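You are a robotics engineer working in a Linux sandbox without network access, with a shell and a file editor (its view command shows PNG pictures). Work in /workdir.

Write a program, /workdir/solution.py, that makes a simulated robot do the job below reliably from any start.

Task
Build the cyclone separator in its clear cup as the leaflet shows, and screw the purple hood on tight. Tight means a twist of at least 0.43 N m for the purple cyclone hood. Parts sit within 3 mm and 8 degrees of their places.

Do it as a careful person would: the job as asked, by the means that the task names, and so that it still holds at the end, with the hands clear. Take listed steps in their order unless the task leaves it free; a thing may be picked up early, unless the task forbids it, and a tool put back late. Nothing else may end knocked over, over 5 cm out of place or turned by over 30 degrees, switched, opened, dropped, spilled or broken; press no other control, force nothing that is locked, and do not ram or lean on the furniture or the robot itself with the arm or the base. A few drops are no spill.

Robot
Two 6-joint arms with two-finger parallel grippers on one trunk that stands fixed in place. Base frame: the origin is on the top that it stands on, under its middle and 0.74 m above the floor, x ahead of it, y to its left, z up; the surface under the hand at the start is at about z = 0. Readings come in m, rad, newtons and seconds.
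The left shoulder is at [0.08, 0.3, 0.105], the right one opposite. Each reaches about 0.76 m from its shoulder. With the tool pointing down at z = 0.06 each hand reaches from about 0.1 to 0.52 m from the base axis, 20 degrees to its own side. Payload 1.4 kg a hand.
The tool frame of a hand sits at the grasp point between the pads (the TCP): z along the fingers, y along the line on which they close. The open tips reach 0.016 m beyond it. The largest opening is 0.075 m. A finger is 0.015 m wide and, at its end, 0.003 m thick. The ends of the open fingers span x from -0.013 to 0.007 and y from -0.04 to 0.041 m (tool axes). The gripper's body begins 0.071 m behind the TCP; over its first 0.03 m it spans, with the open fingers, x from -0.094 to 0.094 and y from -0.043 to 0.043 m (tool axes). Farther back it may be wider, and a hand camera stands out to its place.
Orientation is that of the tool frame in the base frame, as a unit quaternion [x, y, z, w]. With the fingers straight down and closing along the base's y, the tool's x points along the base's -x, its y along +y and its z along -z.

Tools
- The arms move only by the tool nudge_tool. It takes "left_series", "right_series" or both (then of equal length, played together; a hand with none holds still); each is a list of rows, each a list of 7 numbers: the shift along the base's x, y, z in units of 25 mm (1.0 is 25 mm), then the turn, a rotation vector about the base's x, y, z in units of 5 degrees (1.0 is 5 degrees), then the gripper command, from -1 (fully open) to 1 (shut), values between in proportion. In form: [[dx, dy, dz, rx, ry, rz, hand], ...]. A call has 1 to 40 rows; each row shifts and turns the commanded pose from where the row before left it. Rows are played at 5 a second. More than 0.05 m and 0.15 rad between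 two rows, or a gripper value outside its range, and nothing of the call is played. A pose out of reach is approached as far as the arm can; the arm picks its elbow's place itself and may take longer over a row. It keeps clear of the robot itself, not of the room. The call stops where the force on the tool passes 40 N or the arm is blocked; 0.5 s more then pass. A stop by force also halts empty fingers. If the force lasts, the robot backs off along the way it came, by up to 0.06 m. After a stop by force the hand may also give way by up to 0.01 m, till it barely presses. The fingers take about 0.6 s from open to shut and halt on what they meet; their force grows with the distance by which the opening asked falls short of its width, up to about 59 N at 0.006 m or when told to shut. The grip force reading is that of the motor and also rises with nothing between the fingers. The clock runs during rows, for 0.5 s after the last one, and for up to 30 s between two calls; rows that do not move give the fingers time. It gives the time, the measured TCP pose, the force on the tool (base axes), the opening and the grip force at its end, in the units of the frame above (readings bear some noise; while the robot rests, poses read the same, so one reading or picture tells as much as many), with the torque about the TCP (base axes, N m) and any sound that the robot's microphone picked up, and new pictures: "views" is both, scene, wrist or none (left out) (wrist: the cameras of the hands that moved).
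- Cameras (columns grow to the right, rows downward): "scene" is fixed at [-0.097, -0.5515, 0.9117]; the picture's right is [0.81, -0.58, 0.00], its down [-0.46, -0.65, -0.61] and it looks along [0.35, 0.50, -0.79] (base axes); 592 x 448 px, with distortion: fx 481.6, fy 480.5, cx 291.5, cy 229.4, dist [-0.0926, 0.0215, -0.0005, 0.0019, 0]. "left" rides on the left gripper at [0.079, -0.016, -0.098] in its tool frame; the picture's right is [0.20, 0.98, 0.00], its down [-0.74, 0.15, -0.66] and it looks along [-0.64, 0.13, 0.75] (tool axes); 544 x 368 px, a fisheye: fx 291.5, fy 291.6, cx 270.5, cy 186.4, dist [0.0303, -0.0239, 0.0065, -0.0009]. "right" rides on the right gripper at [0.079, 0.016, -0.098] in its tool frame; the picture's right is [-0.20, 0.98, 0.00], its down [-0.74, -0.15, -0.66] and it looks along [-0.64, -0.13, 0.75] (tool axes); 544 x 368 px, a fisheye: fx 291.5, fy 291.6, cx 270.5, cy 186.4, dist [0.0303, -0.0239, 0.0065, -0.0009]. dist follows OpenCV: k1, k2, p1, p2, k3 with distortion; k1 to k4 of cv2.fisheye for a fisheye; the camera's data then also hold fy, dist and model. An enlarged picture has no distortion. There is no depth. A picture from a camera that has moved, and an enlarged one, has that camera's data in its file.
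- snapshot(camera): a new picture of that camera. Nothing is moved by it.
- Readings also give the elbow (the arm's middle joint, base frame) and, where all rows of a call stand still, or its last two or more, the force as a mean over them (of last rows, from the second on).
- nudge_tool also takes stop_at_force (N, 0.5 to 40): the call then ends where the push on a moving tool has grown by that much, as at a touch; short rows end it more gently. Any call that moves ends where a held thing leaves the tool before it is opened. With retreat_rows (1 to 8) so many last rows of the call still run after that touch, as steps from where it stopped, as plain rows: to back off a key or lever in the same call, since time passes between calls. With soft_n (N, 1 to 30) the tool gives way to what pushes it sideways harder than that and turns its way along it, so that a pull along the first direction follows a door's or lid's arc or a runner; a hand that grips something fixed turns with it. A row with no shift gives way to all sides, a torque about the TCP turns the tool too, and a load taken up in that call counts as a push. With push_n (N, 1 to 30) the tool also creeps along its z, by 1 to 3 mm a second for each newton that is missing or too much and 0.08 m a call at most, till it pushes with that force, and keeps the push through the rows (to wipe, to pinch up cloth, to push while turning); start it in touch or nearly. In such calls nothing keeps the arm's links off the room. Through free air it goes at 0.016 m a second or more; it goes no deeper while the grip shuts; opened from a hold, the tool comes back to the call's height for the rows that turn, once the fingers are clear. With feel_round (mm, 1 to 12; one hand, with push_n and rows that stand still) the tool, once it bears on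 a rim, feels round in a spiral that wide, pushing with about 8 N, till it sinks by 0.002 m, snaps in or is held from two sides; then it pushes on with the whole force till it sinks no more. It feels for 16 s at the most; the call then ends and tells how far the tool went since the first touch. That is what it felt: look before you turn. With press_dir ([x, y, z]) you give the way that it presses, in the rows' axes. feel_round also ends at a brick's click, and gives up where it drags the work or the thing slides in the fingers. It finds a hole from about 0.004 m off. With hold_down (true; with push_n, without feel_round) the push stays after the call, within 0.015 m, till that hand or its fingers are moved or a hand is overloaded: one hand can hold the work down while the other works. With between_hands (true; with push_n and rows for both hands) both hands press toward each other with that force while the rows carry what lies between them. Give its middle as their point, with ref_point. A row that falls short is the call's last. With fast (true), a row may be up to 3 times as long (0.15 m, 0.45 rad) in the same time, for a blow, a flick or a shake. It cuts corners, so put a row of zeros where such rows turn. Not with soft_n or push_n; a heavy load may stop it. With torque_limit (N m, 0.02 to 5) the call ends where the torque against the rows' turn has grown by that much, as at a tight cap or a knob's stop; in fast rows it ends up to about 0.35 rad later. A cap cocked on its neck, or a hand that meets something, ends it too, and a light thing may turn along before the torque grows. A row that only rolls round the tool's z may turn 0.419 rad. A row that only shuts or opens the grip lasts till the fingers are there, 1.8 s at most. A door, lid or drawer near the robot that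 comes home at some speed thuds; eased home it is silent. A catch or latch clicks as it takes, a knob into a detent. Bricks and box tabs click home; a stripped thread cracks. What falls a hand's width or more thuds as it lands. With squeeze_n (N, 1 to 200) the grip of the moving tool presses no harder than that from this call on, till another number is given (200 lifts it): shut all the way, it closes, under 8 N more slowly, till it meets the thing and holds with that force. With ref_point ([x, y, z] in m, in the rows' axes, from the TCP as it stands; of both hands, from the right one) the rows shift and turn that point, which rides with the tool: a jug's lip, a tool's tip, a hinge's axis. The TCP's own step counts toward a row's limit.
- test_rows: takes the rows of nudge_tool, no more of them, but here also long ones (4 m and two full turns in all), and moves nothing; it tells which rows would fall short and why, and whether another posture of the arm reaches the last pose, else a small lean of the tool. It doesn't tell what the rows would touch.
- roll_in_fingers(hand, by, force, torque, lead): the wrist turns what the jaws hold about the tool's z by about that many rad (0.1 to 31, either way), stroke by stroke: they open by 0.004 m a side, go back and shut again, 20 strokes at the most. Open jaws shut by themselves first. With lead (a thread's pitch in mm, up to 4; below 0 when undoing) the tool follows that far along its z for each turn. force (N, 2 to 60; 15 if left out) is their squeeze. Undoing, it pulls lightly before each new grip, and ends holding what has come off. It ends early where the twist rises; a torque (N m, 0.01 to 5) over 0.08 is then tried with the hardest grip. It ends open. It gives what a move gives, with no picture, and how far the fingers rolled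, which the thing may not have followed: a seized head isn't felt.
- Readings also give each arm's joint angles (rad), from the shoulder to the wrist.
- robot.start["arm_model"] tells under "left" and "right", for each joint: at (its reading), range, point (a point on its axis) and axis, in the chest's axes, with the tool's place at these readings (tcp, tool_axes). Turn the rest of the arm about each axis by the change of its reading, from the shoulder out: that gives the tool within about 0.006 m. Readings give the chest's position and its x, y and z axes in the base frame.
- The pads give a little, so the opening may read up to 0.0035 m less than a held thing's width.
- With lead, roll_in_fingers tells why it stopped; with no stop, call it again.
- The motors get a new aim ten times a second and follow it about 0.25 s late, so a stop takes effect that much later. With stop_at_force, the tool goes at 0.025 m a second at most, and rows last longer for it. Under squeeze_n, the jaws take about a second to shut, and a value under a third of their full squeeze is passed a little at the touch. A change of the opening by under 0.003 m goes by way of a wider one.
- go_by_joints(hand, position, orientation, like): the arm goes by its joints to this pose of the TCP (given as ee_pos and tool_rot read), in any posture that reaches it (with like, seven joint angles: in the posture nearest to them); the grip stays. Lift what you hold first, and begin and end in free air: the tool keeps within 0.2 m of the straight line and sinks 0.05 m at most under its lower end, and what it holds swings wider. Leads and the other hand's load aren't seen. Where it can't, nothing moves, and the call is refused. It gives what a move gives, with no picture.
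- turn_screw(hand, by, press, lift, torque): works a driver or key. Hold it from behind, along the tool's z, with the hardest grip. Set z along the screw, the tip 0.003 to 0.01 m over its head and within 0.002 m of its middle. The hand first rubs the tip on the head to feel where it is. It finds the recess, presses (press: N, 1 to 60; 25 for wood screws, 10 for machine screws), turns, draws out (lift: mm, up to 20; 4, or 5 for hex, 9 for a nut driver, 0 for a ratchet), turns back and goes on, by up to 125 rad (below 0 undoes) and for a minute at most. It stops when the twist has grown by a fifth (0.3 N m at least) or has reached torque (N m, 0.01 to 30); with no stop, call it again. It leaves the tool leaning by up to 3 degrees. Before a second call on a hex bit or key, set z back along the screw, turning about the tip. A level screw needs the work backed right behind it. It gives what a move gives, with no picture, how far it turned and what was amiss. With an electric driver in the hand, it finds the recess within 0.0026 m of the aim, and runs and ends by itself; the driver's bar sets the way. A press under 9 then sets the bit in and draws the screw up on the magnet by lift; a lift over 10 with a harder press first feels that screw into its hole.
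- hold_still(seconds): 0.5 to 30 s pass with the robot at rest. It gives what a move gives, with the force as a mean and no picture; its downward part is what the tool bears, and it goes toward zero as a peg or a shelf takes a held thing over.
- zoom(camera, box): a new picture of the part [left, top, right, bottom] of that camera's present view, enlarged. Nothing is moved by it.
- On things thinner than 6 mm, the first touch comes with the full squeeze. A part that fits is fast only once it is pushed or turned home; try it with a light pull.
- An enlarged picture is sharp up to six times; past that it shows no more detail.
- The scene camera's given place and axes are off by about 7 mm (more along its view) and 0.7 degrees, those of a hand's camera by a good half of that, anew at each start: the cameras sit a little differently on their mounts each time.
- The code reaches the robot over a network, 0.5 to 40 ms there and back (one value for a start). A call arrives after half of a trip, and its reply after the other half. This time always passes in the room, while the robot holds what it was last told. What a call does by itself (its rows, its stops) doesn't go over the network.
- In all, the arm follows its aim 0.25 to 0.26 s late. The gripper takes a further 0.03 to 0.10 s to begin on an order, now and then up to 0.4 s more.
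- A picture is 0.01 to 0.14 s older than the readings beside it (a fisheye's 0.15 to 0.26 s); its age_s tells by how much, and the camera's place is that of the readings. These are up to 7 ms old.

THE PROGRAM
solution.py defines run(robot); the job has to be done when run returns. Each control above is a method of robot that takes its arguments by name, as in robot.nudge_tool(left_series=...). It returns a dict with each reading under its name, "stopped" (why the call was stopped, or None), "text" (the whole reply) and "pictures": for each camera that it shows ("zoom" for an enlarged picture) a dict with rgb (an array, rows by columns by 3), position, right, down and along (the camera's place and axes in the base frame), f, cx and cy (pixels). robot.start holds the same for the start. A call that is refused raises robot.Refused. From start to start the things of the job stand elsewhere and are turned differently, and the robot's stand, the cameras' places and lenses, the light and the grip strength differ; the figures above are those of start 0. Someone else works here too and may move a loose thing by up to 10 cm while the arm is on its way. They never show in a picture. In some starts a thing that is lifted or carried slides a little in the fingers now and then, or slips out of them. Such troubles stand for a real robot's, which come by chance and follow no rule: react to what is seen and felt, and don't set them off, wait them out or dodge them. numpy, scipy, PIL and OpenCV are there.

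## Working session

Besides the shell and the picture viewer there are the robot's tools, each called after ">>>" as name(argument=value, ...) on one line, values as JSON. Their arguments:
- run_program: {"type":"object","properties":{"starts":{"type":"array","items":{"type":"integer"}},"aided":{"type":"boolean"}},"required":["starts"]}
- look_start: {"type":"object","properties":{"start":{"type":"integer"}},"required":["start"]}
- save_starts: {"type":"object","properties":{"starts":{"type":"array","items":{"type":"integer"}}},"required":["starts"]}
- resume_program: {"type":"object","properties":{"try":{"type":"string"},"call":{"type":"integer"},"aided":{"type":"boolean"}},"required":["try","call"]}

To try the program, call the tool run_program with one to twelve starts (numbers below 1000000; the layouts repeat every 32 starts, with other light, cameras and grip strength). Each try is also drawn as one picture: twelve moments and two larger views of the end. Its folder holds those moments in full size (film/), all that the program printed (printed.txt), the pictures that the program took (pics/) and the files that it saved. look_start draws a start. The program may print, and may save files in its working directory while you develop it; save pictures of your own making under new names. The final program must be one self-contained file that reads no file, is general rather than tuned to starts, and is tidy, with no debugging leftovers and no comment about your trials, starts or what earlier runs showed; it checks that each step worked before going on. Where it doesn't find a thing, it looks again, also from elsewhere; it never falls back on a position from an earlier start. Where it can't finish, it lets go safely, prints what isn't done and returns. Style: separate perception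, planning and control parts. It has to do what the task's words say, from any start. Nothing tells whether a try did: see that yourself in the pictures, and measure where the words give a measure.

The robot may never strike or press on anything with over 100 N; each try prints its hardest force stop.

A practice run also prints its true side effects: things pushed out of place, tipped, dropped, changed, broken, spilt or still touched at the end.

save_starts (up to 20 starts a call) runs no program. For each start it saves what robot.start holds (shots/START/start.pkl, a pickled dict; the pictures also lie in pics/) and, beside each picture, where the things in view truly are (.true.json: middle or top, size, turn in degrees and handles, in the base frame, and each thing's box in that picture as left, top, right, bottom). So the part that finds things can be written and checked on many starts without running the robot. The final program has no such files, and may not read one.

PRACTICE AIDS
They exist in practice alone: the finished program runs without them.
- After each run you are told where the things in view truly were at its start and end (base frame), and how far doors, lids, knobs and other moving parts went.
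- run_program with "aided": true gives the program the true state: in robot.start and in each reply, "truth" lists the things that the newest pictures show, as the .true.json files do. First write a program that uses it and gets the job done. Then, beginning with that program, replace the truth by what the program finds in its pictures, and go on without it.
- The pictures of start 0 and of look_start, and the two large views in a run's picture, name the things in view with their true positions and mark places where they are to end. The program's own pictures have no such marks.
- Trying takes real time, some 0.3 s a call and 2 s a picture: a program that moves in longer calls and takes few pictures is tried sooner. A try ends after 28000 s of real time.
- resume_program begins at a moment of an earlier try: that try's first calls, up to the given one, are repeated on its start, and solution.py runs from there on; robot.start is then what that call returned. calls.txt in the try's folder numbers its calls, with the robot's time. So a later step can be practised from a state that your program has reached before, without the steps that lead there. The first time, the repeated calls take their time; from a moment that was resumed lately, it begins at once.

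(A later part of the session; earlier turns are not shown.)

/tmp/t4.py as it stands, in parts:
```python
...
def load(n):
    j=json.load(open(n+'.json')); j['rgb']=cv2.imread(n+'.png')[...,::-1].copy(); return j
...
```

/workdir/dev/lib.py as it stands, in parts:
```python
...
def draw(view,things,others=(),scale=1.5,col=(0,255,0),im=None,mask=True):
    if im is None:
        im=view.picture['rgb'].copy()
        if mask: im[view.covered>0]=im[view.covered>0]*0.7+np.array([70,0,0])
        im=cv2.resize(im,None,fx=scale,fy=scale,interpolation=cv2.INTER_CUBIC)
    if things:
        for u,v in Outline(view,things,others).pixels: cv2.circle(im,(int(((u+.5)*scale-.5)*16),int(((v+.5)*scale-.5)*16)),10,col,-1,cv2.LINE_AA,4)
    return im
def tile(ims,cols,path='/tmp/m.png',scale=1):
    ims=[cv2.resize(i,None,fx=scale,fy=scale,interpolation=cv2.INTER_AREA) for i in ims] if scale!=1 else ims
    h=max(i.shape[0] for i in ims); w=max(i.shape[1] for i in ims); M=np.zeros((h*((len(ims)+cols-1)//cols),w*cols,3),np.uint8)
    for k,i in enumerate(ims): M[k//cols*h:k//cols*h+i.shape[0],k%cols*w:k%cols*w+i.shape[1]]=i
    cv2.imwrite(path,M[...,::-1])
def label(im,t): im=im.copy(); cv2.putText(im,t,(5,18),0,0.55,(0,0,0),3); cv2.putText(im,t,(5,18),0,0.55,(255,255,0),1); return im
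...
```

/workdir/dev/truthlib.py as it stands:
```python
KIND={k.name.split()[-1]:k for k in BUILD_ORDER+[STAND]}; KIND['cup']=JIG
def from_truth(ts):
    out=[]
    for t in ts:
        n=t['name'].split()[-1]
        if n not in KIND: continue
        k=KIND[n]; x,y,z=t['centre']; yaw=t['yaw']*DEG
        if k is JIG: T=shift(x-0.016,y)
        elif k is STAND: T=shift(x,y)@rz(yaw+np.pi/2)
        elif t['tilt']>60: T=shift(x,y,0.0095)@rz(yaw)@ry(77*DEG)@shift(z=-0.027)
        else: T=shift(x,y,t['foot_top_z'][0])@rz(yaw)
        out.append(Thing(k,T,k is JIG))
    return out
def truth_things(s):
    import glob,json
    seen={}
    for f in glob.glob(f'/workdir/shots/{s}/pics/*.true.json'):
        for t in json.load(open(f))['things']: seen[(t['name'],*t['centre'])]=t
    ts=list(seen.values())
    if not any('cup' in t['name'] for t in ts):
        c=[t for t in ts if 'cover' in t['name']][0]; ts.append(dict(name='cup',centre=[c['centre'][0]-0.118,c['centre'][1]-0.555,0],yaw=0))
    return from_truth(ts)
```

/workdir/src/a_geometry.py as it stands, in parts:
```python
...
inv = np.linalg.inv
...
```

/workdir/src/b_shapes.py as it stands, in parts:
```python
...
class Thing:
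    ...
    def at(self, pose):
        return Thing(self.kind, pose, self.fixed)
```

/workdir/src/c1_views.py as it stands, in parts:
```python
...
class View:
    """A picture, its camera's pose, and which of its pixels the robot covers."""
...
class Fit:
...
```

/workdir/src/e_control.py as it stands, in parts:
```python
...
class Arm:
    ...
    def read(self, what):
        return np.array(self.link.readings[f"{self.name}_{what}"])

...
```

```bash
            away = norm(place(arm.model.camera(postures)) - jig.middle, axis=1)
            worth = (calibration.gain(postures) + 8 * shown - 10 * away
                     - 0.5 * np.abs(postures - arm.joints).max(1))
            shown[worth.argmax()] = -np.inf
            try:
                self.mover.travel(arm, postures[worth.argmax()], FULL_OPENING)
            except Trouble:
                continue
            views += self.sight_jig(arm)
            if len(views) >= wanted:
                calibration.tcp = measure_tcp(views, arm.model.nominal_mount)
                calibration.solve()
                if calibration.done:
                    break
        return views

    def sight_jig(self, arm):
        jig, calibration = self.bench.jig, arm.calibration
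        wide = self.eyes.wide(arm.name)
        for doubt in sorted({np.clip(3 * calibration.doubt(arm.joints), 2, 9), 9}):
            pose, fit = measure_camera(wide, jig, doubt, HAND_CAMERA_DOUBT)
            if fit.support > SURE - 0.1:
                close = self.eyes.close(arm.name, apply(wide.pose @ inv(pose), jig.hull))
                close.pose = pose
                wide.pose, fit = measure_camera(close, jig, 0.5, HAND_CAMERA_DOUBT)
                if fit.support > SURE - 0.05:
                    calibration.add(arm.joints, wide.pose, fit.information)
                    return [wide]
        return []

    def search(self, views, region=None, looks=8):
        """Finds the missing things, looking with the hands where the views show nothing."""
        bench, region = self.bench, region or self.bench.region
        points = table_points(*region, 0.025)
        for look in range(looks + 1):
            for kind, count in bench.missing().items():
                bench.things += find(views, kind, count, region, bench.obstacles)
            if not bench.missing() or look == looks:
                return
            open_ = points[bench.free(points, 0.01, bench.obstacles)] + (0, 0, 0.02)
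            seen = sum((view.unhidden(open_, bench.things) for view in views), np.zeros(len(open_)))
            views = views + self.look_at(open_, 0.1 ** seen)

    def look_at(self, points, weights):
        """A wide view from the posture that shows the most weight of the points."""
        options = []
        for name in self.mover.spaces():
            arm = self.arms[name]
            postures = lookouts(self.mover.space(arm, high=True))
            worth = self.eyes.would_show(arm, postures, points) @ weights
            options += [(worth[i], arm, postures[i]) for i in np.argsort(-worth)[:4]]
        for _, arm, posture in sorted(options, key=lambda option: -option[0]):
            try:
                self.mover.travel(arm, posture, FULL_OPENING)
            except Trouble:
                continue
            return [self.eyes.wide(arm.name)]
        return []

    def follow_moves(self, views):
        """Finds loose things again that the views no longer show at their places."""
        for thing in self.bench.things:
            others = self.bench.but(thing)
            if not thing.fixed and has_left(views, thing, others):
                for moved in find(views, thing.kind, 1, (thing.middle, 0.12, 0.12),
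                                  others + self.bench.surroundings):
                    thing.pose = moved.pose

    def update(self, kind):
        """Brings the bench up to date before a part of this kind is fetched."""
        views = self.eyes.tiles(self.bench.region)
        self.follow_moves(views)
        if self.bench.missing():
            if self.mover.active:
                views.append(self.eyes.wide(self.mover.active.name))
            self.search(views, looks=8 if kind in self.bench.missing() else 0)
        if not self.bench.loose(kind):
            raise Trouble("it was not found")

    def confirm(self, arm, thing):
        """Measures a part that the hand is about to grip; Trouble if it has been moved."""
        others, expected = self.bench.but(thing), thing.middle
        wide = self.eyes.wide(arm.name)
        view = self.eyes.close(arm.name, np.vstack([thing.hull + 0.012, thing.hull - 0.012]))
        fit = measure_loose(view, thing, others)
        if fit.support < SURE or has_left([view], thing.at(fit.pose), others):
            self.bench.things.remove(thing)
            self.search([wide, *self.eyes.tiles((expected, 0.15, 0.15))], (expected, 0.13, 0.13), 2)
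            raise Trouble("it is no longer where it was seen")
        thing.pose = fit.pose
        if norm(thing.middle - expected) > 0.012:
            raise Trouble("it has been moved")

    def check_grip(self, arm):
        """Measures how the part sits in the fingers."""
        if not arm.holds(arm.load.thing.kind):
            raise Trouble("it has slipped from the fingers")
        view = self.eyes.close(arm.name, arm.held.hull)
        fit = measure_held(view, arm.held, self.bench.but(arm.load.thing), arm.tool)
        if fit.support > SURE - 0.1:
            arm.load.pose = inv(arm.tool) @ fit.pose

    def apparent(self, arm, spot, part):
        """The spot's pose as the hand camera sees it, with the view that shows it."""
        if not spot.final:
            return spot.pose, self.eyes.close(arm.name, part.hull)
        assembly = self.bench.assembly
        view = self.eyes.close(arm.name, np.vstack([part.hull, *(t.hull for t in assembly[-7:])]))
        loose = [thing for thing in self.bench.things if not thing.fixed]
        others = [part] + [thing for thing in loose if norm(thing.middle - part.middle) > 1e-6
                           and not (arm.load and thing is arm.load.thing)]
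        return measure_assembly(view, assembly, others).motion @ spot.pose, view
E
cat > src/g_job.py <<'E'


# =============================================================================
# The job: building
# =============================================================================

ATTEMPTS = 7
PRESS = 0.007           # how far the aim goes beyond a seat, to press the part home
STALLED = 0.0045        # a part that stays this much higher than its aim has caught on something
NUDGES = np.array([(0, 0), (0, 0), (1.5, 0), (-1.5, 0), (0, 1.5), (0, -1.5)]) * MM
TIGHT_MOMENT = 0.7      # N m as read; some 0.1 of it is the joints' own friction
THREAD_STIFFNESS = 0.026 / DEG
MOST_TURN = 900 * DEG


class Job:
    def __init__(self, robot):
        link = Link(robot)
        self.arms = {name: Arm(link, name) for name in SIDE}
        self.bench = Bench()
        self.mover = Mover(self.arms, self.bench)
        self.eyes = Eyes(link, self.arms, self.bench)
        self.scout = Scout(self.arms, self.bench, self.eyes, self.mover)
        self.to_do = [f"putting in the {kind.name}" for kind in BUILD_ORDER] + ["screwing it tight"]

    def run(self):
        self.mover.rise()
        self.scout.survey()
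        for kind in BUILD_ORDER:
            self.persist(self.build_in, kind)
        self.persist(self.tighten, HOOD)

    def persist(self, step, kind):
        """Tries the next step till it reports that it is done."""
        failures = 0
        for _ in range(ATTEMPTS):
            try:
                if step(kind, failures):
                    self.to_do.pop(0)
                    return
            except Trouble as trouble:
                print(f"{self.to_do[0]}: {trouble}")
                failures += 1
                self.free_hand()
        raise Trouble(f"{self.to_do[0]} did not work")

    def build_in(self, kind, failures):
        """Makes one move with a part; whether that has put it in its seat."""
        self.scout.update(kind)
        move = self.choose_move(kind, failures)
        arm = self.arms[move.hand]
        self.pick(arm, move)
        self.put(arm, move.spot)
        return move.thing.fixed

    def choose_move(self, kind, failures):
        planner = MovePlanner(self.mover.spaces())
        thing, seat = planner.match(self.bench.loose(kind), self.bench.seats(kind))
        moves = planner.moves(thing, seat, lambda: self.bench.stopovers(thing))
        for move in moves[failures:] + moves[:failures]:
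            arm = self.arms[move.hand]
            tools = [pose @ grip @ back for back in (BACK_OFF, np.eye(4), BACK_OFF) for pose, grip
                     in [(thing.pose, move.grip)]] + [move.spot.pose @ move.grip_at_spot]
            if arm.reaches(arm.model.solve(np.array(tools))):
                return move
        raise Trouble("neither hand can get at it")

    def pick(self, arm, move):
        thing = move.thing
        self.mover.travel(arm, arm.model.solve(thing.pose @ move.grip @ BACK_OFF),
                          openings(thing.kind)[0])
        self.scout.confirm(arm, thing)
        tool = thing.pose @ move.grip
        arm.straight([tool @ shift(z=-0.035), tool], APPROACH)
        arm.settle(tool, PAD, 1.8 * MM)
        arm.grip(thing)
        arm.straight([shift(z=LIFT) @ arm.tool], APPROACH)
        self.scout.check_grip(arm)

    def carry(self, arm, spot):
        """Brings the held part over the spot, turned as suits the arm best."""
        thing = arm.load.thing
        spins = np.arange(0, 2 * np.pi - DEG, spot.period or 10 * DEG)
        options = rz(spins) @ inv(arm.load.pose)
        costs = place_cost(self.mover.space(arm), thing, spot, options)
        for index in np.argsort(costs)[:min(4, np.isfinite(costs).sum())]:
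            if arm.reaches(arm.model.solve(spot.pose @ options[index][None])):
                over = over_spot(arm.model, thing.kind, spot, options[index])
                self.mover.travel(arm, arm.model.solve(over))
                return
        raise Trouble("it cannot be put in as it is held")

    def put(self, arm, spot):
        thing = arm.load.thing
        self.carry(arm, spot)
        target = spot.pose
        for nudge in NUDGES:
            above = shift(z=spot.entry + LOOK_ABOVE) @ tool_for(arm, target, spot.period)
            arm.straight([above], APPROACH)
            self.scout.check_grip(arm)
            target, _ = self.scout.apparent(arm, spot, arm.held)
            if self.lower(arm, spot, shift(*nudge) @ target):
                break
        else:
            raise Trouble("it does not go in")
        thing.pose = spot.pose @ inv(target) @ arm.held.pose
        arm.let_go(openings(thing.kind)[1])
        self.mover.back_off(arm)
        self.verify(arm, thing, spot)

    def lower(self, arm, spot, target):
        """Lowers the held part onto the target; whether it went all the way."""
        tool = tool_for(arm, target, spot.period)
        poised = shift(z=spot.entry + 0.003) @ tool
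        arm.straight([poised], INSERT)
        arm.settle(poised, place(arm.load.pose), 1.2 * MM)
        first = max(spot.entry - 0.009, -PRESS)
        for height in np.linspace(first, -PRESS, int(np.ceil((first + PRESS) / 0.02)) + 1):
            arm.straight([shift(z=height) @ tool], INSERT, touching=True)
            if place(arm.held.pose)[2] - place(target)[2] > max(height, 0) + STALLED:
                return False
        return True

    def verify(self, arm, thing, spot):
        """Looks at a part that has been let go, and notes it as built in if it sits well."""
        target, view = self.scout.apparent(arm, spot, thing)
        seated = target @ rz(spin_to(spot.pose, thing.pose, spot.period))
        fit = measure_seated([view], thing.at(seated), self.bench.but(thing))
        if fit.support < SURE - 0.1:
            self.bench.things.remove(thing)
            raise Trouble("it cannot be made out where it was put")
        error = inv(seated) @ fit.pose
        thing.pose = spot.pose @ inv(target) @ fit.pose
        if spot.final:
            if norm(place(error)) > 3 * MM or tilt(error) > 3 * DEG:
                raise Trouble("it does not sit right")
            thing.pose, thing.fixed = spot.pose @ rz(heading(inv(spot.pose) @ thing.pose)), True

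    def tighten(self, kind, failures):
        """Screws the hood on, stroke by stroke, till the twist says that it is tight."""
        hood, = (thing for thing in self.bench.assembly if thing.kind is kind)
        hand, stroke = screwing_stroke(self.mover.spaces(), hood)
        if hand is None:
            raise Trouble("neither hand can turn it")
        arm, turned = self.arms[hand], 0.0
        axis = shift(*place(hood.pose))
        self.mover.travel(arm, arm.model.solve(axis @ stroke[0] @ BACK_OFF), openings(kind)[0])
        way_back = [axis @ stroke[0]]
        while turned < MOST_TURN:
            arm.straight(way_back, APPROACH if len(way_back) == 1 else CARRY)
            arm.grip(hood)
            angle, tight = self.twist(arm, axis @ stroke[0], (len(stroke) - 1) * 5 * DEG)
            turned += angle
            arm.let_go(openings(kind)[0])
            if tight:
                self.mover.back_off(arm)
                return True
            axis = shift(*place(hood.pose)) @ shift(z=-THREAD_LEAD * turned)
            way_back = list(axis @ stroke[::-4])
        raise Trouble("it does not get tight")

    def twist(self, arm, start, stroke):
        """One clockwise stroke, pressing lightly: how far it went, and whether it ended tight."""
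        axis, angle = place(self.bench.jig.pose), 0.0
        while angle < stroke - DEG:
            moment = float(arm.read("moment")[2])
            step = np.clip((TIGHT_MOMENT - moment) / THREAD_STIFFNESS, 3 * DEG, 20 * DEG)
            angles = np.linspace(angle, min(angle + step, stroke), 3)[1:]
            turns = twist(np.outer(angles, (0, 0, 0, 0, 0, -1)), axis)
            arm.straight(list(shift(z=-PRESS) @ turns @ start), APPROACH, touching=True)
            angle = angles[-1]
            if arm.read("moment")[2] > TIGHT_MOMENT - 0.03:
                return angle, True
        return angle, False

    def free_hand(self):
        """After a trouble: puts down what is held, and draws the hand back."""
        arm = self.mover.active
        if not arm:
            return
        thing = arm.load.thing if arm.load else None
        if thing and not thing.fixed and arm.holds(thing.kind):
            for spot in self.bench.stopovers(arm.held):
                try:
                    return self.put(arm, spot)
                except Trouble:
                    if not arm.load:
                        break
        if arm.load and not thing.fixed:
            self.bench.things.remove(thing)
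        arm.let_go(min(max(arm.opening, arm.width + 0.011), FULL_OPENING))
        self.mover.back_off(arm)


def run(robot):
    job = Job(robot)
    try:
        job.run()
    except Trouble as trouble:
        print(f"Stopped: {trouble}. Not done: {', '.join(job.to_do)}.")
    try:
        if job.mover.active:
            job.mover.park(job.mover.active)
    except Trouble as trouble:
        print(f"The hand could not be parked: {trouble}.")
E
python3 - <<'E'
p='/workdir/src/d_planning.py'; s=open(p).read()
s=s.replace('''def pairings(period):''','''def spin_to(target, pose, period):
    """The turn about the target's axis that it allows and that is nearest to the pose."""
    spin = heading(inv(target) @ pose)
    return round(spin / period) * period if period else spin


def tool_for(arm, target, period):
    """The tool pose that brings the arm's load to the target with the least turning."""
    return target @ rz(spin_to(target, arm.held.pose, period)) @ inv(arm.load.pose)


def pairings(period):''')
open(p,'w').write(s)
p='/workdir/src/b_shapes.py'; s=open(p).read()
s=s.replace("HOLE_CIRCLE = 35 * MM\n","HOLE_CIRCLE = 35 * MM\nTHREAD_LEAD = 4.3 * MM / (2 * np.pi)\n")
open(p,'w').write(s)
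p='/workdir/src/c2_finding.py'; s=open(p).read()
a=s.index("def measure_camera"); b=s.index("def measure_tcp")
s=s[:a]+'''def measure_camera(view, jig, reach, doubt):
    """The true pose of a camera whose aim is within reach (degrees) of what is thought."""
    turns = span(reach, max(reach / 20, 0.05))
    trials = trial_twists(z=span(2 * reach, 2 * reach), about_x=turns, about_y=turns,
                          about_z=span(0.6 * reach, 0.2 * reach), axes=view.pose)
    fit = align([view], [[jig]], [], doubt, trials, place(view.pose), 3)
    fit = refine([view], [jig], [], place(view.pose), doubt, fit.motion)
    return inv(fit.motion) @ view.pose, fit


'''+s[b:]
s=s.replace('''def measure_tcp(pictures, mount):
    """Where the grasp point lies in a hand camera's frame, from pictures of the open fingers."""
    views = [View(picture, mount, []) for picture in pictures]
''','''def measure_tcp(views, mount):
    """Where the grasp point lies in a hand camera's frame, from views of the open fingers."""
    views = [View(view.picture, mount, []) for view in views]
''')
s=s.replace('''SURE = 0.55     # the edge support from which a fit is believed
''','''SURE = 0.55     # the edge support from which a fit is believed
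SCENE_CAMERA_DOUBT = doubts(15, 15, 15, 0.8, 0.8, 0.8)
HAND_CAMERA_DOUBT = doubts(30, 30, 30, 6, 6, 6)
''')
s=s.replace("inv(information + inv(doubts(30, 30, 30, 6, 6, 6)))","inv(information + inv(HAND_CAMERA_DOUBT))")
open(p,'w').write(s)
p='/workdir/src/c1_views.py'; s=open(p).read()
s=s.replace('''        self.lens, self.pose, self.rgb = Lens(picture), pose, picture["rgb"]
        self.covered = np.zeros(self.rgb.shape[:2], np.uint8)''','''        self.picture, self.lens, self.pose = picture, Lens(picture), pose
        self.covered = np.zeros(picture["rgb"].shape[:2], np.uint8)''')
s=s.replace("cv2.GaussianBlur(self.rgb.astype",'cv2.GaussianBlur(self.picture["rgb"].astype')
open(p,'w').write(s)
p='/workdir/dev/lib.py'; s=open(p).read()
s=s.replace("im=view.rgb.copy()","im=view.picture['rgb'].copy()").replace("[a-e]*.py","[a-g]*.py")
open(p,'w').write(s)
E
cat > dev/wrap.py <<'E'


# ============================ development logging ============================
import pickle,io,os,time,traceback,builtins
class DEV:
    log=[]; views=[]; truth=[]; job=None; t0=time.time(); notes=[]; moves=[]
def note(*a):
    s='%6.1f '%(DEV.job.arms['left'].link.readings['clock'] if DEV.job else 0)+' '.join(str(x) for x in a)
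    with open('notes.txt','a') as f: f.write(s+'\n')
def print(*a):
    note('PRINT',*a); builtins.print(*a)
class _P(pickle.Pickler):
    def persistent_id(s,o):
        if isinstance(o,Kind): return ('kind',o.name)
        if isinstance(o,View) and hasattr(o,'num'): return ('view',o.num,o.pose.tolist(),None if o.table_tint is None else list(o.table_tint))
        if isinstance(o,Thing): return ('thing',o.kind.name,o.pose.tolist(),o.fixed)
        if isinstance(o,Fit): return ('fit',o.pose.tolist(),o.motion.tolist(),float(o.support),o.count,o.information.tolist())
def _dump(o):
    b=io.BytesIO(); _P(b).dump(o); return b.getvalue()
def _append(name,o):
    with open(name,'ab') as f: pickle.dump(o,f)
def _r(v,k=1): return '['+' '.join('%.*f'%(k,x) for x in np.ravel(v))+']'
def _true_pose(t):
    n=t['name'].split()[-1]; k=KIND.get(n)
    if k is None or 'centre' not in t: return None
    return k,np.array(t['centre']),t
def _vs_truth(thing):
    j=DEV.job.bench.jig
    if j is None or DEV.true_jig is None: return ''
    W=DEV.true_jig@inv(j.pose); m=apply(W,thing.middle[None])[0]
    c=[x for x in map(_true_pose,DEV.truth) if x and x[0] is thing.kind]
    if not c: return 'no truth'
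    k,p,t=min(c,key=lambda x:norm(x[1]-m))
    s='err%s tilt %.1f/%s'%(_r((m-p)*1000),tilt(thing.pose)/DEG,t['tilt'])
    if k.period: s+=' yaw %.1f'%(wrap(heading(W@thing.pose)-t['yaw']*DEG-(np.pi/2 if k is STAND else 0),k.period)/DEG)
    return s+' true%s'%_r(p*1000,0)
DEV.true_jig=None
KIND={k.name.split()[-1]:k for k in BUILD_ORDER+[STAND]}
_call=Link.call
def _logged_call(self,control,**a):
    r=_call(self,control,**a)
    if r.get('truth'):
        DEV.truth=r['truth']
        for t in r['truth']:
            if t['name'].endswith('cup') and DEV.true_jig is None: DEV.true_jig=shift(t['centre'][0]-0.016,t['centre'][1])
    if control=='test_rows' and 'every row is in reach' not in r['text']: note('  test_rows:',r['text'][:260].replace('\n',' '))
    if control=='nudge_tool':
        extra=[l for l in r['text'].split('\n') if not l.startswith(('left','right','chest','clock','truth'))]
        if extra: note('  >>',str(extra)[:300])
    return r
Link.call=_logged_call
_view=Eyes.view
def _logged_view(self,camera,picture):
    v=_view(self,camera,picture); v.num=len(DEV.views); DEV.views.append(None)
    os.makedirs('dbg',exist_ok=True); cv2.imwrite('dbg/%03d.png'%v.num,picture['rgb'][...,::-1],[cv2.IMWRITE_PNG_COMPRESSION,1]); cv2.imwrite('dbg/%03dc.png'%v.num,v.covered)
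    _append('views.pkl',dict(num=v.num,camera=camera,meta={k:x for k,x in picture.items() if k!='rgb'},truth=DEV.truth,pose=v.pose,clock=self.link.readings['clock'],
        arms={h:dict(joints=a.joints,readout=a.readout,trend=a.trend,errors=a.model.errors,mount=a.model.nominal_mount,width=a.width,force=a.read('ft_force')) for h,a in self.arms.items()}))
    return v
Eyes.view=_logged_view
def _wrap(name):
    f=globals()[name]
    def g(*a):
        blob=_dump(a); t=time.process_time(); r=f(*a); t=time.process_time()-t
        n=len(DEV.log); DEV.log.append(None); j=DEV.job.bench.jig
        _append('log.pkl',dict(n=n,name=name,args=blob,result=_dump(r),jig=None if j is None else j.pose,true_jig=DEV.true_jig))
        vs=a[0] if isinstance(a[0],list) else [a[0]]; tag='#%d %s v%s %.1fs'%(n,name,vs[-1].num if vs else None,t)
        if name=='find': note(tag,a[1].name,len(r),'of',a[2],*[_r(x.middle*1000,0) for x in r])
        elif name=='has_left':
            if r: note(tag,a[1].kind.name,'LEFT')
        elif name=='measure_camera': note(tag,'reach %.1f sup %.2f n %d'%(a[2],r[1].support,r[1].count),_r(mmdeg(gap(r[0],a[0].pose))))
        elif name=='measure_tcp': note(tag,None if r is None else _r((r-place(inv(a[1])))*1000))
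        elif name=='measure_assembly': note(tag,'sup %.2f n %d'%(r.support,r.count),'top moves',_r((a[1][-1].at(r.motion@a[1][-1].pose).middle-a[1][-1].middle)*1000),_r(mmdeg(gap(r.motion,np.eye(4)))[3:]))
        else: note(tag,a[1].kind.name.split()[-1],'sup %.2f n %d'%(r.support,r.count),'moved',_r(mmdeg(gap(r.pose,a[1].pose))),_vs_truth(a[1].at(r.pose)))
        return r
    globals()[name]=g
def mmdeg(v): return np.asarray(v)*np.repeat([1000,1/DEG],3)
for _n in 'find has_left measure_camera measure_tcp measure_assembly measure_loose measure_held measure_seated'.split(): _wrap(_n)
_follow=Arm.follow
def _logged_follow(self,corners,speed,touching=False):
    q0,a0,t0,l0=self.readout,self.aim,self.trend.copy(),self.lags.copy()
    try: _follow(self,corners,speed,touching)
    finally:
        T=self.model.tool(np.array(corners[-1]))
        _append('moves.pkl',dict(arm=self.name,q0=q0,aim0=a0,trend0=t0,lags=l0,corners=np.array(corners),speed=speed,touching=touching,q=self.readout,aim=self.aim,trend=self.trend,load=self.load.thing.kind.name if self.load else None))
        note('   %s v%.2f%s at'%(self.name[0],speed,'T' if touching else ''),_r(place(self.tool)*1000,0),'err',_r(mmdeg(gap(self.tool,T))),'F',_r(self.read('ft_force'),0),'Mz %.2f'%self.read('moment')[2],'w %.1f'%(self.width*1000))
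Arm.follow=_logged_follow
def _trace(cls,name,after=None):
    f=getattr(cls,name)
    def g(self,*a):
        t=time.time(); r=f(self,*a); note('== %s %.0fs real %.0f'%(name,time.time()-t,time.time()-DEV.t0),after(self,a,r) if after else ''); return r
    setattr(cls,name,g)
def _move(s,a,m):
    arm=s.arms[m.hand]; q=arm.model.solve(m.thing.pose@m.grip); u=arm.model.solve(m.spot.pose@m.grip_at_spot)
    return '%s %s cost %.1f pitch %.0f final %s'%(m.thing.kind.name.upper(),m.hand,m.cost,np.degrees(np.arcsin(-m.grip[2,0])),m.spot.final)+_r(q/DEG,0)+_r(u/DEG,0)
_trace(Job,'choose_move',_move)
_trace(Scout,'calibrate',lambda s,a,r:_r(a[0].model.errors/np.r_[[DEG]*6,[MM]*3,[DEG]*3,[MM]*3,[DEG]*3])+' resid '+' '.join('%.1f'%(norm(apply(a[0].model.camera(q)@inv(c),s.bench.jig.middle[None])[0]-s.bench.jig.middle)*1000) for q,c,_ in a[0].calibration.sightings))
def _surveyed(s,a,r):
    seen={}
    for v in _load('views.pkl'):
        for t in v['truth']: seen[(t['name'],*t['centre'])]=t
    DEV.truth=list(seen.values())
    return 'base '+_r(place(s.bench.robot_base)*1000)+(' true offset '+_r(mmdeg(gap(s.bench.jig.pose,DEV.true_jig))) if DEV.true_jig is not None else '')+''.join('\n         %s %s'%(t.kind.name.split()[-1],_vs_truth(t)) for t in s.bench.things[1:])
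def _load(name):
    out=[]
    with open(name,'rb') as f:
        while True:
            try: out.append(pickle.load(f))
            except EOFError: return out
_trace(Scout,'survey',_surveyed)
_trace(Job,'lower',lambda s,a,r:str(r)+' z %.1f'%((place(a[0].held.pose)[2]-place(a[2])[2])*1000))
_init=Job.__init__
def _job_init(self,robot): _init(self,robot); DEV.job=self
Job.__init__=_job_init
_run=run
def run(robot):
    try: _run(robot)
    except Exception: print(traceback.format_exc()[-1200:])
    note('END real %.0f'%(time.time()-DEV.t0)); builtins.print('end; to do:',len(DEV.job.to_do),'real %.0f'%(time.time()-DEV.t0))
E
cat > build.sh <<'E'
#!/bin/bash
cd /workdir; cat src/[a-g]*.py > solution.py
if [ "$1" != final ]; then cat dev/wrap.py >> solution.py; [ -n "$2" ] && cat "$2" >> solution.py; fi
python3 -m py_compile solution.py && wc -l solution.py
E
chmod +x build.sh; cat > /tmp/only_survey.py <<'E'
def _only(self):
    self.mover.rise(); self.scout.survey()
Job.run=_only
E
./build.sh dev /tmp/only_survey.py
```

```text
2252 solution.py
```

>>> run_program(starts=[32], aided=true)

```text
start 32: the program ran to its end; ended at 156 s after 130 calls; force stops 0; side effects: none; picture: runs/021_start32/film.png
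truly, at the start (base frame, m): grey dust tube middle [0.443, 0.103, 0.034], turned 120.0 degrees; orange dust skirt middle [0.258, 0.349, 0.014], turned 76.0 degrees; mesh shroud middle [0.442, 0.268, 0.025], turned 62.0 degrees; white cone deck middle [0.455, 0.441, 0.01], turned 142.0 degrees; yellow cyclone cone middle [0.076, -0.092, 0.027], turned 170.0 degrees; yellow cyclone cone middle [0.217, 0.243, 0.027], turned 12.0 degrees; yellow cyclone cone middle [0.13, 0.036, 0.027], turned -100.0 degrees; yellow cyclone cone middle [0.346, -0.145, 0.027], turned 173.0 degrees; yellow cyclone cone middle [0.172, -0.335, 0.027], turned -73.0 degrees; yellow cyclone cone middle [0.445, 0.02, 0.027], turned 63.0 degrees; blue vortex disc middle [0.427, -0.1, 0.018], turned -90.0 degrees; small pleated cartridge middle [0.301, -0.335, 0.015], turned 140.0 degrees; purple cyclone hood middle [0.489, -0.269, 0.053], turned -121.0 degrees; cone stand middle [0.282, -0.13, 0.02], turned -90.0 degrees; clear cyclone cup middle [0.308, 0.065, 0.049], turned -90.0 degrees; cyclone leaflet middle [0.636, 0.065, 0.133], turned -90.0 degrees
truly, at the end (base frame, m): grey dust tube middle [0.443, 0.103, 0.034], turned 120.0 degrees; orange dust skirt middle [0.258, 0.349, 0.014], turned 76.0 degrees; mesh shroud middle [0.442, 0.268, 0.025], turned 62.0 degrees; white cone deck middle [0.455, 0.441, 0.01], turned 142.0 degrees; yellow cyclone cone middle [0.076, -0.092, 0.027], turned 170.0 degrees; yellow cyclone cone middle [0.217, 0.243, 0.027], turned 12.0 degrees; yellow cyclone cone middle [0.13, 0.036, 0.027], turned -100.0 degrees; yellow cyclone cone middle [0.346, -0.145, 0.027], turned 173.0 degrees; yellow cyclone cone middle [0.172, -0.335, 0.027], turned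 -73.0 degrees; yellow cyclone cone middle [0.445, 0.02, 0.027], turned 63.0 degrees; blue vortex disc middle [0.427, -0.1, 0.018], turned -90.0 degrees; small pleated cartridge middle [0.301, -0.335, 0.015], turned 140.0 degrees; purple cyclone hood middle [0.489, -0.269, 0.053], turned -121.0 degrees; bearing block middle [0.247, 0.652, 0.022], turned -90.0 degrees; comb board middle [0.272, 0.62, 0.011], turned -90.0 degrees
end; to do: 14 real 204
```

```bash
cd /workdir; cut -c1-210 runs/021_start32/notes.txt
```

```text
   2.1    l v0.15T at [396 294 200] err [-1.1 -0.7 -0.3 0.0 -0.0 0.1] F [2 1 0] Mz 0.01 w 74.9
   5.2    l v0.20 at [236 475 282] err [-1.1 -1.6 1.6 0.3 -0.0 -0.2] F [1 -0 1] Mz 0.03 w 74.9
   7.3    r v0.15T at [397 -294 200] err [-1.0 0.3 -0.1 0.0 0.3 0.0] F [1 -0 2] Mz -0.01 w 75.2
  10.3    r v0.20 at [238 -476 281] err [1.3 1.1 1.3 -0.2 0.0 1.1] F [2 -0 2] Mz 0.00 w 75.2
  11.5    l v0.20 at [238 479 276] err [1.3 2.0 -4.3 -0.8 0.4 0.3] F [1 0 1] Mz 0.04 w 74.9
  12.6    r v0.20 at [236 -476 280] err [-0.4 0.4 0.0 -0.3 0.0 0.0] F [0 -1 -0] Mz 0.02 w 75.2
  12.6 #0 find v9 3.4s jig with the clear cup 0 of 1
  18.6    l v0.20 at [102 544 282] err [-1.8 -2.0 1.7 0.2 0.2 0.2] F [0 0 -1] Mz 0.06 w 74.9
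  20.8    r v0.20 at [104 -550 277] err [0.1 -4.3 -2.8 1.0 0.1 -0.1] F [1 -2 -0] Mz 0.02 w 75.2
  20.8 #1 find v19 2.9s jig with the clear cup 0 of 1
  26.3    l v0.20 at [-48 529 276] err [-2.0 2.0 -3.6 -0.2 -0.4 0.1] F [1 -0 0] Mz 0.00 w 74.9
  28.4    r v0.20 at [-45 -527 282] err [0.7 -0.5 1.8 -1.0 0.3 -0.3] F [1 -1 1] Mz -0.03 w 75.2
  28.4 #2 find v29 0.6s jig with the clear cup 1 of 1 [305 48 43]
  28.4 #3 measure_camera v30 0.2s reach 0.5 sup 0.66 n 333 [-12.2 1.8 13.0 -0.3 -0.1 -0.2]
  36.3    r v0.20 at [191 -114 151] err [-0.3 -1.8 0.1 0.1 0.0 -0.9] F [0 0 2] Mz -0.01 w 75.2
  36.3 #4 measure_camera v37 0.2s reach 9.0 sup 0.72 n 262 [4.1 -17.4 -2.4 -4.7 4.3 -3.5]
  36.3 #5 measure_camera v38 0.2s reach 0.5 sup 0.56 n 531 [1.5 -0.7 1.0 -0.1 0.3 0.1]
  39.9    r v0.20 at [260 3 165] err [2.7 -3.0 0.2 0.0 -0.2 -0.5] F [-1 -2 -2] Mz 0.04 w 75.2
  39.9 #6 measure_camera v39 0.2s reach 4.5 sup 0.69 n 385 [1.5 -2.9 -4.2 -0.6 -0.2 -0.6]
  39.9 #7 measure_camera v40 0.2s reach 0.5 sup 0.57 n 551 [-1.8 -5.2 -5.6 1.2 -0.5 0.1]
  43.2    r v0.20 at [114 -88 163] err [-1.1 -1.7 -0.1 -0.4 0.7 -0.1] F [0 2 1] Mz 0.03 w 75.2
  43.2 #8 measure_camera v41 0.2s reach 3.3 sup 0.73 n 276 [3.4 -1.5 -1.9 -0.4 1.2 0.3]
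  43.2 #9 measure_camera v42 0.2s reach 0.5 sup 0.58 n 545 [0.6 0.5 0.8 -0.2 0.1 -0.1]
  47.3    r v0.20 at [143 -130 224] err [0.3 0.9 -0.5 -0.4 -0.0 -0.1] F [-1 -0 -2] Mz -0.04 w 75.2
  47.3 #10 measure_camera v43 0.2s reach 2.0 sup 0.74 n 279 [0.1 -2.3 0.7 0.1 -0.0 0.2]
  47.3 #11 measure_camera v44 0.2s reach 0.5 sup 0.60 n 502 [-0.0 0.9 1.4 -0.3 0.0 -0.1]
  51.1    r v0.20 at [196 -212 167] err [0.9 -1.3 -0.0 -0.1 -0.2 0.2] F [0 1 1] Mz 0.02 w 75.2
  51.1 #12 measure_camera v45 0.2s reach 2.0 sup 0.74 n 229 [-1.0 2.8 -1.6 0.1 0.0 0.1]
  51.1 #13 measure_camera v46 0.2s reach 0.5 sup 0.60 n 492 [1.2 -0.6 2.4 -0.2 0.0 -0.2]
  54.1    r v0.20 at [157 31 263] err [-1.7 0.8 -1.4 -0.1 0.0 0.0] F [0 -2 -3] Mz 0.05 w 75.2
  54.1 #14 measure_camera v47 0.2s reach 2.0 sup 0.79 n 272 [-1.0 -1.7 2.9 -0.1 0.1 0.1]
  54.1 #15 measure_camera v48 0.2s reach 0.5 sup 0.61 n 553 [-0.9 -1.3 -2.5 0.3 -0.2 -0.0]
  54.1 #16 measure_tcp v47 0.4s [1.6 1.3 -9.2]
  54.1 == calibrate 35s real 88 [-0.6 -0.2 -0.3 5.3 0.6 2.8 15.0 -18.5 -0.1 -1.4 -0.1 -0.0 -5.1 -2.9 7.6 -0.2 0.1 0.1] resid 0.7 2.9 1.9 1.1 1.2 1.2
  61.0    r v0.20 at [-24 -520 279] err [0.6 -0.6 1.9 -0.3 0.0 0.3] F [1 -0 1] Mz -0.02 w 75.2
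  66.5    l v0.20 at [218 64 193] err [2.1 -0.4 2.2 -0.2 -0.8 -0.0] F [0 1 -0] Mz 0.02 w 74.9
  66.5 #17 measure_camera v49 0.2s reach 9.0 sup 0.77 n 302 [0.3 -4.3 1.1 -0.4 2.9 1.1]
  66.5 #18 measure_camera v50 0.2s reach 0.5 sup 0.68 n 475 [-1.8 1.3 -2.2 -0.4 -0.3 0.1]
  70.0    l v0.20 at [233 273 214] err [-2.7 -0.6 -0.5 0.5 0.3 0.3] F [-0 -1 0] Mz 0.04 w 74.9
  70.0 #19 measure_camera v51 0.2s reach 5.8 sup 0.75 n 276 [1.5 -2.8 -5.7 -0.9 0.5 0.6]
  70.0 #20 measure_camera v52 0.2s reach 0.5 sup 0.60 n 574 [2.1 1.3 0.3 -0.1 0.3 -0.3]
  72.8    l v0.20 at [186 160 179] err [-0.8 0.2 -2.5 0.5 0.6 -0.3] F [0 1 -0] Mz -0.05 w 74.9
  72.8 #21 measure_camera v53 0.2s reach 2.8 sup 0.76 n 346 [-0.2 -3.0 2.2 0.4 -0.6 0.3]
  72.8 #22 measure_camera v54 0.2s reach 0.5 sup 0.59 n 585 [0.6 1.4 -1.8 -0.2 -0.0 -0.3]
  77.3    l v0.20 at [186 -29 165] err [-0.3 2.4 -1.2 0.0 0.4 -0.0] F [0 1 -1] Mz -0.02 w 74.9
  77.3 #23 measure_camera v55 0.2s reach 2.3 sup 0.73 n 360 [-0.2 -6.4 -1.0 1.0 0.5 0.3]
  77.3 #24 measure_camera v56 0.2s reach 0.5 sup 0.60 n 580 [-3.1 1.1 -1.7 -0.2 -0.5 -0.4]
  80.7    l v0.20 at [78 165 179] err [-2.4 0.4 0.6 0.1 -0.1 -0.9] F [0 -0 2] Mz 0.03 w 74.9
  80.7 #25 measure_camera v57 0.2s reach 2.0 sup 0.75 n 270 [4.3 1.7 -3.4 -0.7 0.0 -0.3]
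  80.7 #26 measure_camera v58 0.2s reach 0.5 sup 0.62 n 550 [-1.3 -1.5 1.2 0.2 -0.0 0.1]
  84.0    l v0.20 at [210 239 176] err [1.6 0.5 -0.2 -0.6 0.2 -0.1] F [-1 -1 -1] Mz 0.02 w 74.9
  84.0 #27 measure_camera v59 0.2s reach 2.0 sup 0.75 n 267 [-1.3 0.6 1.0 -0.2 0.3 0.3]
  84.0 #28 measure_camera v60 0.2s reach 0.5 sup 0.61 n 532 [1.7 2.2 -3.3 -0.6 0.1 -0.1]
  84.0 #29 measure_tcp v59 0.4s [-3.0 1.7 2.3]
  84.0 == calibrate 39s real 127 [0.6 0.1 0.7 0.8 -1.4 2.4 10.0 -9.0 -7.5 -1.2 -0.6 -0.0 2.7 2.3 -1.1 0.1 0.4 -0.0] resid 0.4 0.8 0.5 3.1 1.2 1.0
  84.0 #30 find v59 6.0s cone stand 1 of 1 [280 -147 23]
  84.0 #31 find v59 0.8s purple cyclone hood 1 of 1 [483 -289 57]
  84.0 #32 find v59 0.9s orange dust skirt 1 of 1 [260 329 15]
  84.0 #33 find v59 0.6s blue vortex disc 1 of 1 [425 -121 19]
  84.0 #34 find v59 4.5s yellow cyclone cone 5 of 6 [131 22 27] [73 -107 30] [166 -360 33] [445 -1 26] [343 -164 28]
  84.0 #35 find v59 0.5s white cone deck 1 of 1 [462 422 7]
  84.0 #36 find v59 0.4s mesh shroud 1 of 1 [445 248 22]
  84.0 #37 find v59 0.6s small pleated cartridge 1 of 1 [296 -354 21]
  84.0 #38 find v59 0.6s grey dust tube 1 of 1 [445 85 30]
 102.5    l v0.20 at [190 309 166] err [0.1 -0.1 1.2 -0.2 -0.4 0.1] F [1 -0 2] Mz -0.05 w 74.9
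 102.5 #39 find v61 2.2s yellow cyclone cone 0 of 1
 108.6    l v0.20 at [-27 526 260] err [2.2 2.2 -0.6 -0.1 -0.2 -0.6] F [1 -1 -2] Mz 0.03 w 74.9
 112.2    r v0.20 at [264 -306 207] err [-0.9 -2.0 0.2 0.0 0.0 -0.5] F [1 -2 0] Mz -0.03 w 75.2
 112.2 #40 find v62 2.2s yellow cyclone cone 0 of 1
 118.4    r v0.20 at [-23 -522 277] err [1.6 -2.8 0.1 0.1 -0.2 0.1] F [0 -0 -1] Mz -0.05 w 75.2
 121.9    l v0.20 at [190 310 165] err [-0.1 0.8 0.6 -0.1 -0.2 0.5] F [-0 1 0] Mz -0.04 w 74.9
 121.9 #41 find v63 2.3s yellow cyclone cone 0 of 1
 128.2    l v0.20 at [-29 524 262] err [-0.3 0.2 1.4 -0.3 -0.1 -0.0] F [1 0 -1] Mz 0.02 w 74.9
 131.7    r v0.20 at [264 -303 206] err [-0.9 0.7 -0.8 -0.1 0.2 -0.1] F [0 -1 1] Mz 0.02 w 75.2
 131.7 #42 find v64 2.5s yellow cyclone cone 0 of 1
 138.2    r v0.20 at [-26 -520 274] err [-1.3 -0.9 -3.2 0.5 -0.6 0.1] F [2 0 -1] Mz -0.03 w 75.2
 146.0    l v0.20 at [252 -137 209] err [-0.8 -1.2 2.9 -0.5 -0.1 0.1] F [-0 2 -3] Mz 0.03 w 74.9
 146.0 #43 find v65 1.8s yellow cyclone cone 1 of 1 [167 -352 34]
 146.0 == survey 192s real 199 base [11.4 -2.4 0.0] true offset [0.3 -17.6 -1.5 -1.2 0.5 -0.8]
         stand err[-0.0 -0.4 0.0] tilt 1.1/0 yaw -0.1 true[282 -130 20]
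         hood err[-2.0 -0.5 0.5] tilt 0.6/0 true[489 -269 53]
         skirt err[-2.0 -3.4 7.8] tilt 0.2/0 true[258 349 14]
         disc err[0.3 -1.7 -0.1] tilt 0.8/0 yaw 0.1 true[427 -100 18]
         cone err[0.4 0.8 -1.0] tilt 0.3/0 true[130 36 27]
         cone err[-1.6 -0.7 -0.5] tilt 0.2/0 true[76 -92 27]
         cone err[-0.4 -9.3 -1.5] tilt 0.3/0 true[172 -335 27]
         cone err[0.6 -1.6 1.1] tilt 0.3/0 true[445 20 27]
         cone err[-0.2 -1.0 -1.0] tilt 0.2/0 true[346 -145 27]
         deck err[1.6 1.0 7.4] tilt 0.3/0 yaw -0.2 true[455 441 10]
         shroud err[-0.2 -0.4 4.0] tilt 0.6/0 true[442 268 25]
         cartridge err[0.7 -1.3 -0.1] tilt 0.3/0 true[301 -335 15]
         tube err[1.0 0.8 -0.6] tilt 0.2/0 true[443 103 34]
         cone err[0.5 -1.3 -1.1] tilt 0.7/0 true[172 -335 27]
 155.6    l v0.20 at [-28 523 260] err [1.2 -0.8 -0.7 -0.2 0.0 -0.0] F [-0 1 2] Mz -0.01 w 74.9
 155.6 END real 204
```

```bash
cd /workdir; cat >> dev/lib.py <<'E'
import io
KINDS={k.name:k for k in list(globals().values()) if isinstance(k,Kind)}
def _loadall(name):
    out=[]
    if not os.path.exists(name): return out
    with open(name,'rb') as f:
        while True:
            try: out.append(pickle.load(f))
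            except EOFError: return out
class Run:
    def __init__(s,n):
        s.dir=sorted(glob.glob('/workdir/runs/%03d_*'%n))[-1]; s.views=_loadall(s.dir+'/views.pkl'); s.log=_loadall(s.dir+'/log.pkl'); s.cache={}
        s.jig=next((e['jig'] for e in s.log if e['jig'] is not None),None); s.true_jig=s.log[-1]['true_jig'] if s.log else None
    @property
    def moves(s): return _loadall(s.dir+'/moves.pkl')
    def view(s,n,pose=None,tint=None):
        m=s.views[n]; v=View(dict(m['meta'],rgb=cv2.imread(s.dir+'/dbg/%03d.png'%n)[...,::-1].copy()),m['pose'] if pose is None else np.array(pose),[])
        v.covered=cv2.imread(s.dir+'/dbg/%03dc.png'%n,0); v.table_tint=None if tint is None else np.array(tint); v.num=n; v.info=m; return v
    def un(s,blob):
        things={}
        class U(pickle.Unpickler):
            def persistent_load(u,p):
                if p[0]=='kind': return KINDS[p[1]]
                if p[0]=='view': return s.view(*p[1:])
                if p[0]=='thing': return things.setdefault(str(p),Thing(KINDS[p[1]],np.array(p[2]),p[3]))
                if p[0]=='fit': return Fit(np.array(p[1]),np.array(p[2]),p[3],p[4],np.array(p[5]))
        return U(io.BytesIO(blob)).load()
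    def call(s,n): e=s.log[n]; return e['name'],s.un(e['args']),s.un(e['result'])
    def truth(s,vnum):
        "true things of a view, in the program's world"
        W=s.jig@inv(s.true_jig); return [t.at(W@t.pose) for t in from_truth(s.views[vnum]['truth'])]
    def picture(s,n,scale=1,again=False):
        name,a,r=s.call(n)
        if again: r=globals()[name](*a)
        v=a[0][-1] if isinstance(a[0],list) else a[0]
        if name=='measure_camera': v.pose=r[0]; return label(draw(v,[a[1]],scale=scale),'#%d %.2f'%(n,r[1].support))
        if name=='measure_assembly': return label(draw(v,[t.at(r.motion@t.pose) for t in a[1]],a[2],scale=scale),'#%d %.2f'%(n,r.support))
        im=draw(v,[a[1]],a[2],scale=scale,col=(255,0,0))
        if name=='has_left': return label(im,'#%d %s'%(n,r))
        return label(draw(v,[a[1].at(r.pose)],a[2],scale=scale,im=im),'#%d %s %.2f'%(n,name[8:],r.support))
E
cat > show.py <<'E'
import sys
exec(open('/workdir/dev/lib.py').read())
R=Run(int(sys.argv[1])); cols=int(sys.argv[2]); sc=float(sys.argv[3]); ims=[]
for a in sys.argv[4:]:
    if a[0]=='v': ims.append(label(draw(R.view(int(a[1:])),[],scale=sc),a))
    elif a[0]=='r': ims.append(label(draw(R.view(int(a[1:])),[],scale=sc,mask=False),a))
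    elif a[0]=='a': ims.append(R.picture(int(a[1:]),sc,True))
    else: ims.append(R.picture(int(a),sc))
tile(ims,cols)
E
python3 show.py 21 4 0.7 v0 v1 v2 v3 v4 v5 v6 v7 v8 v9 v10 v20
```

```text
(no output)
```

View /tmp/m.png

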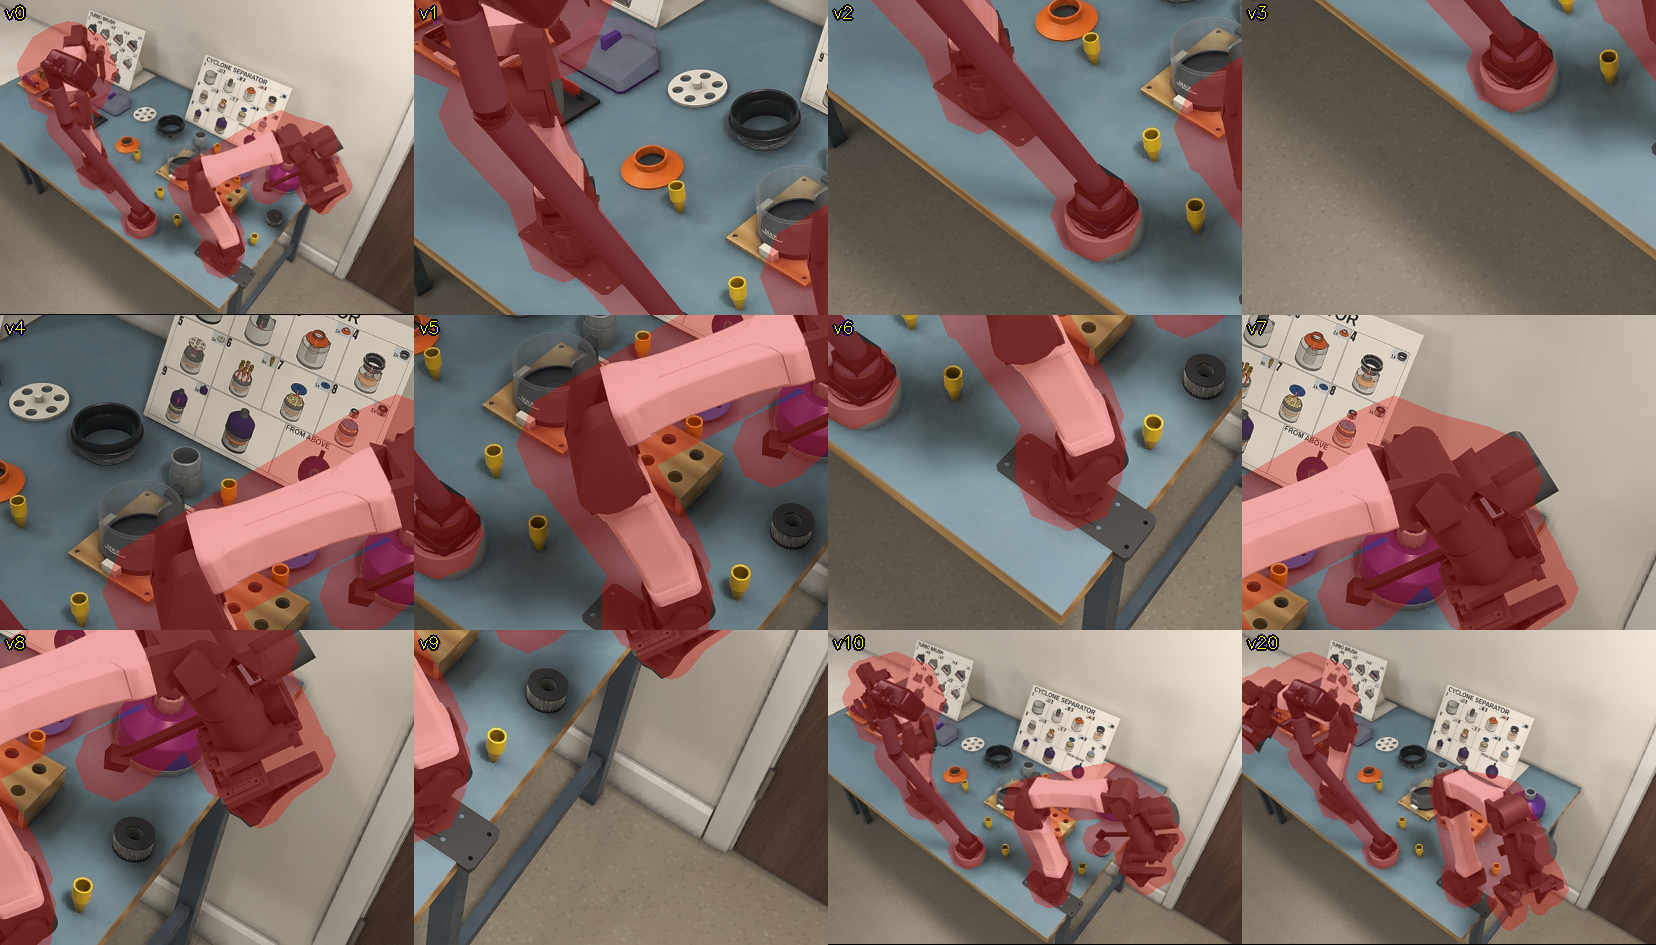

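```bash
cd /workdir; python3 show.py 21 2 1.6 7 22 24 15
```

```text
(no output)
```

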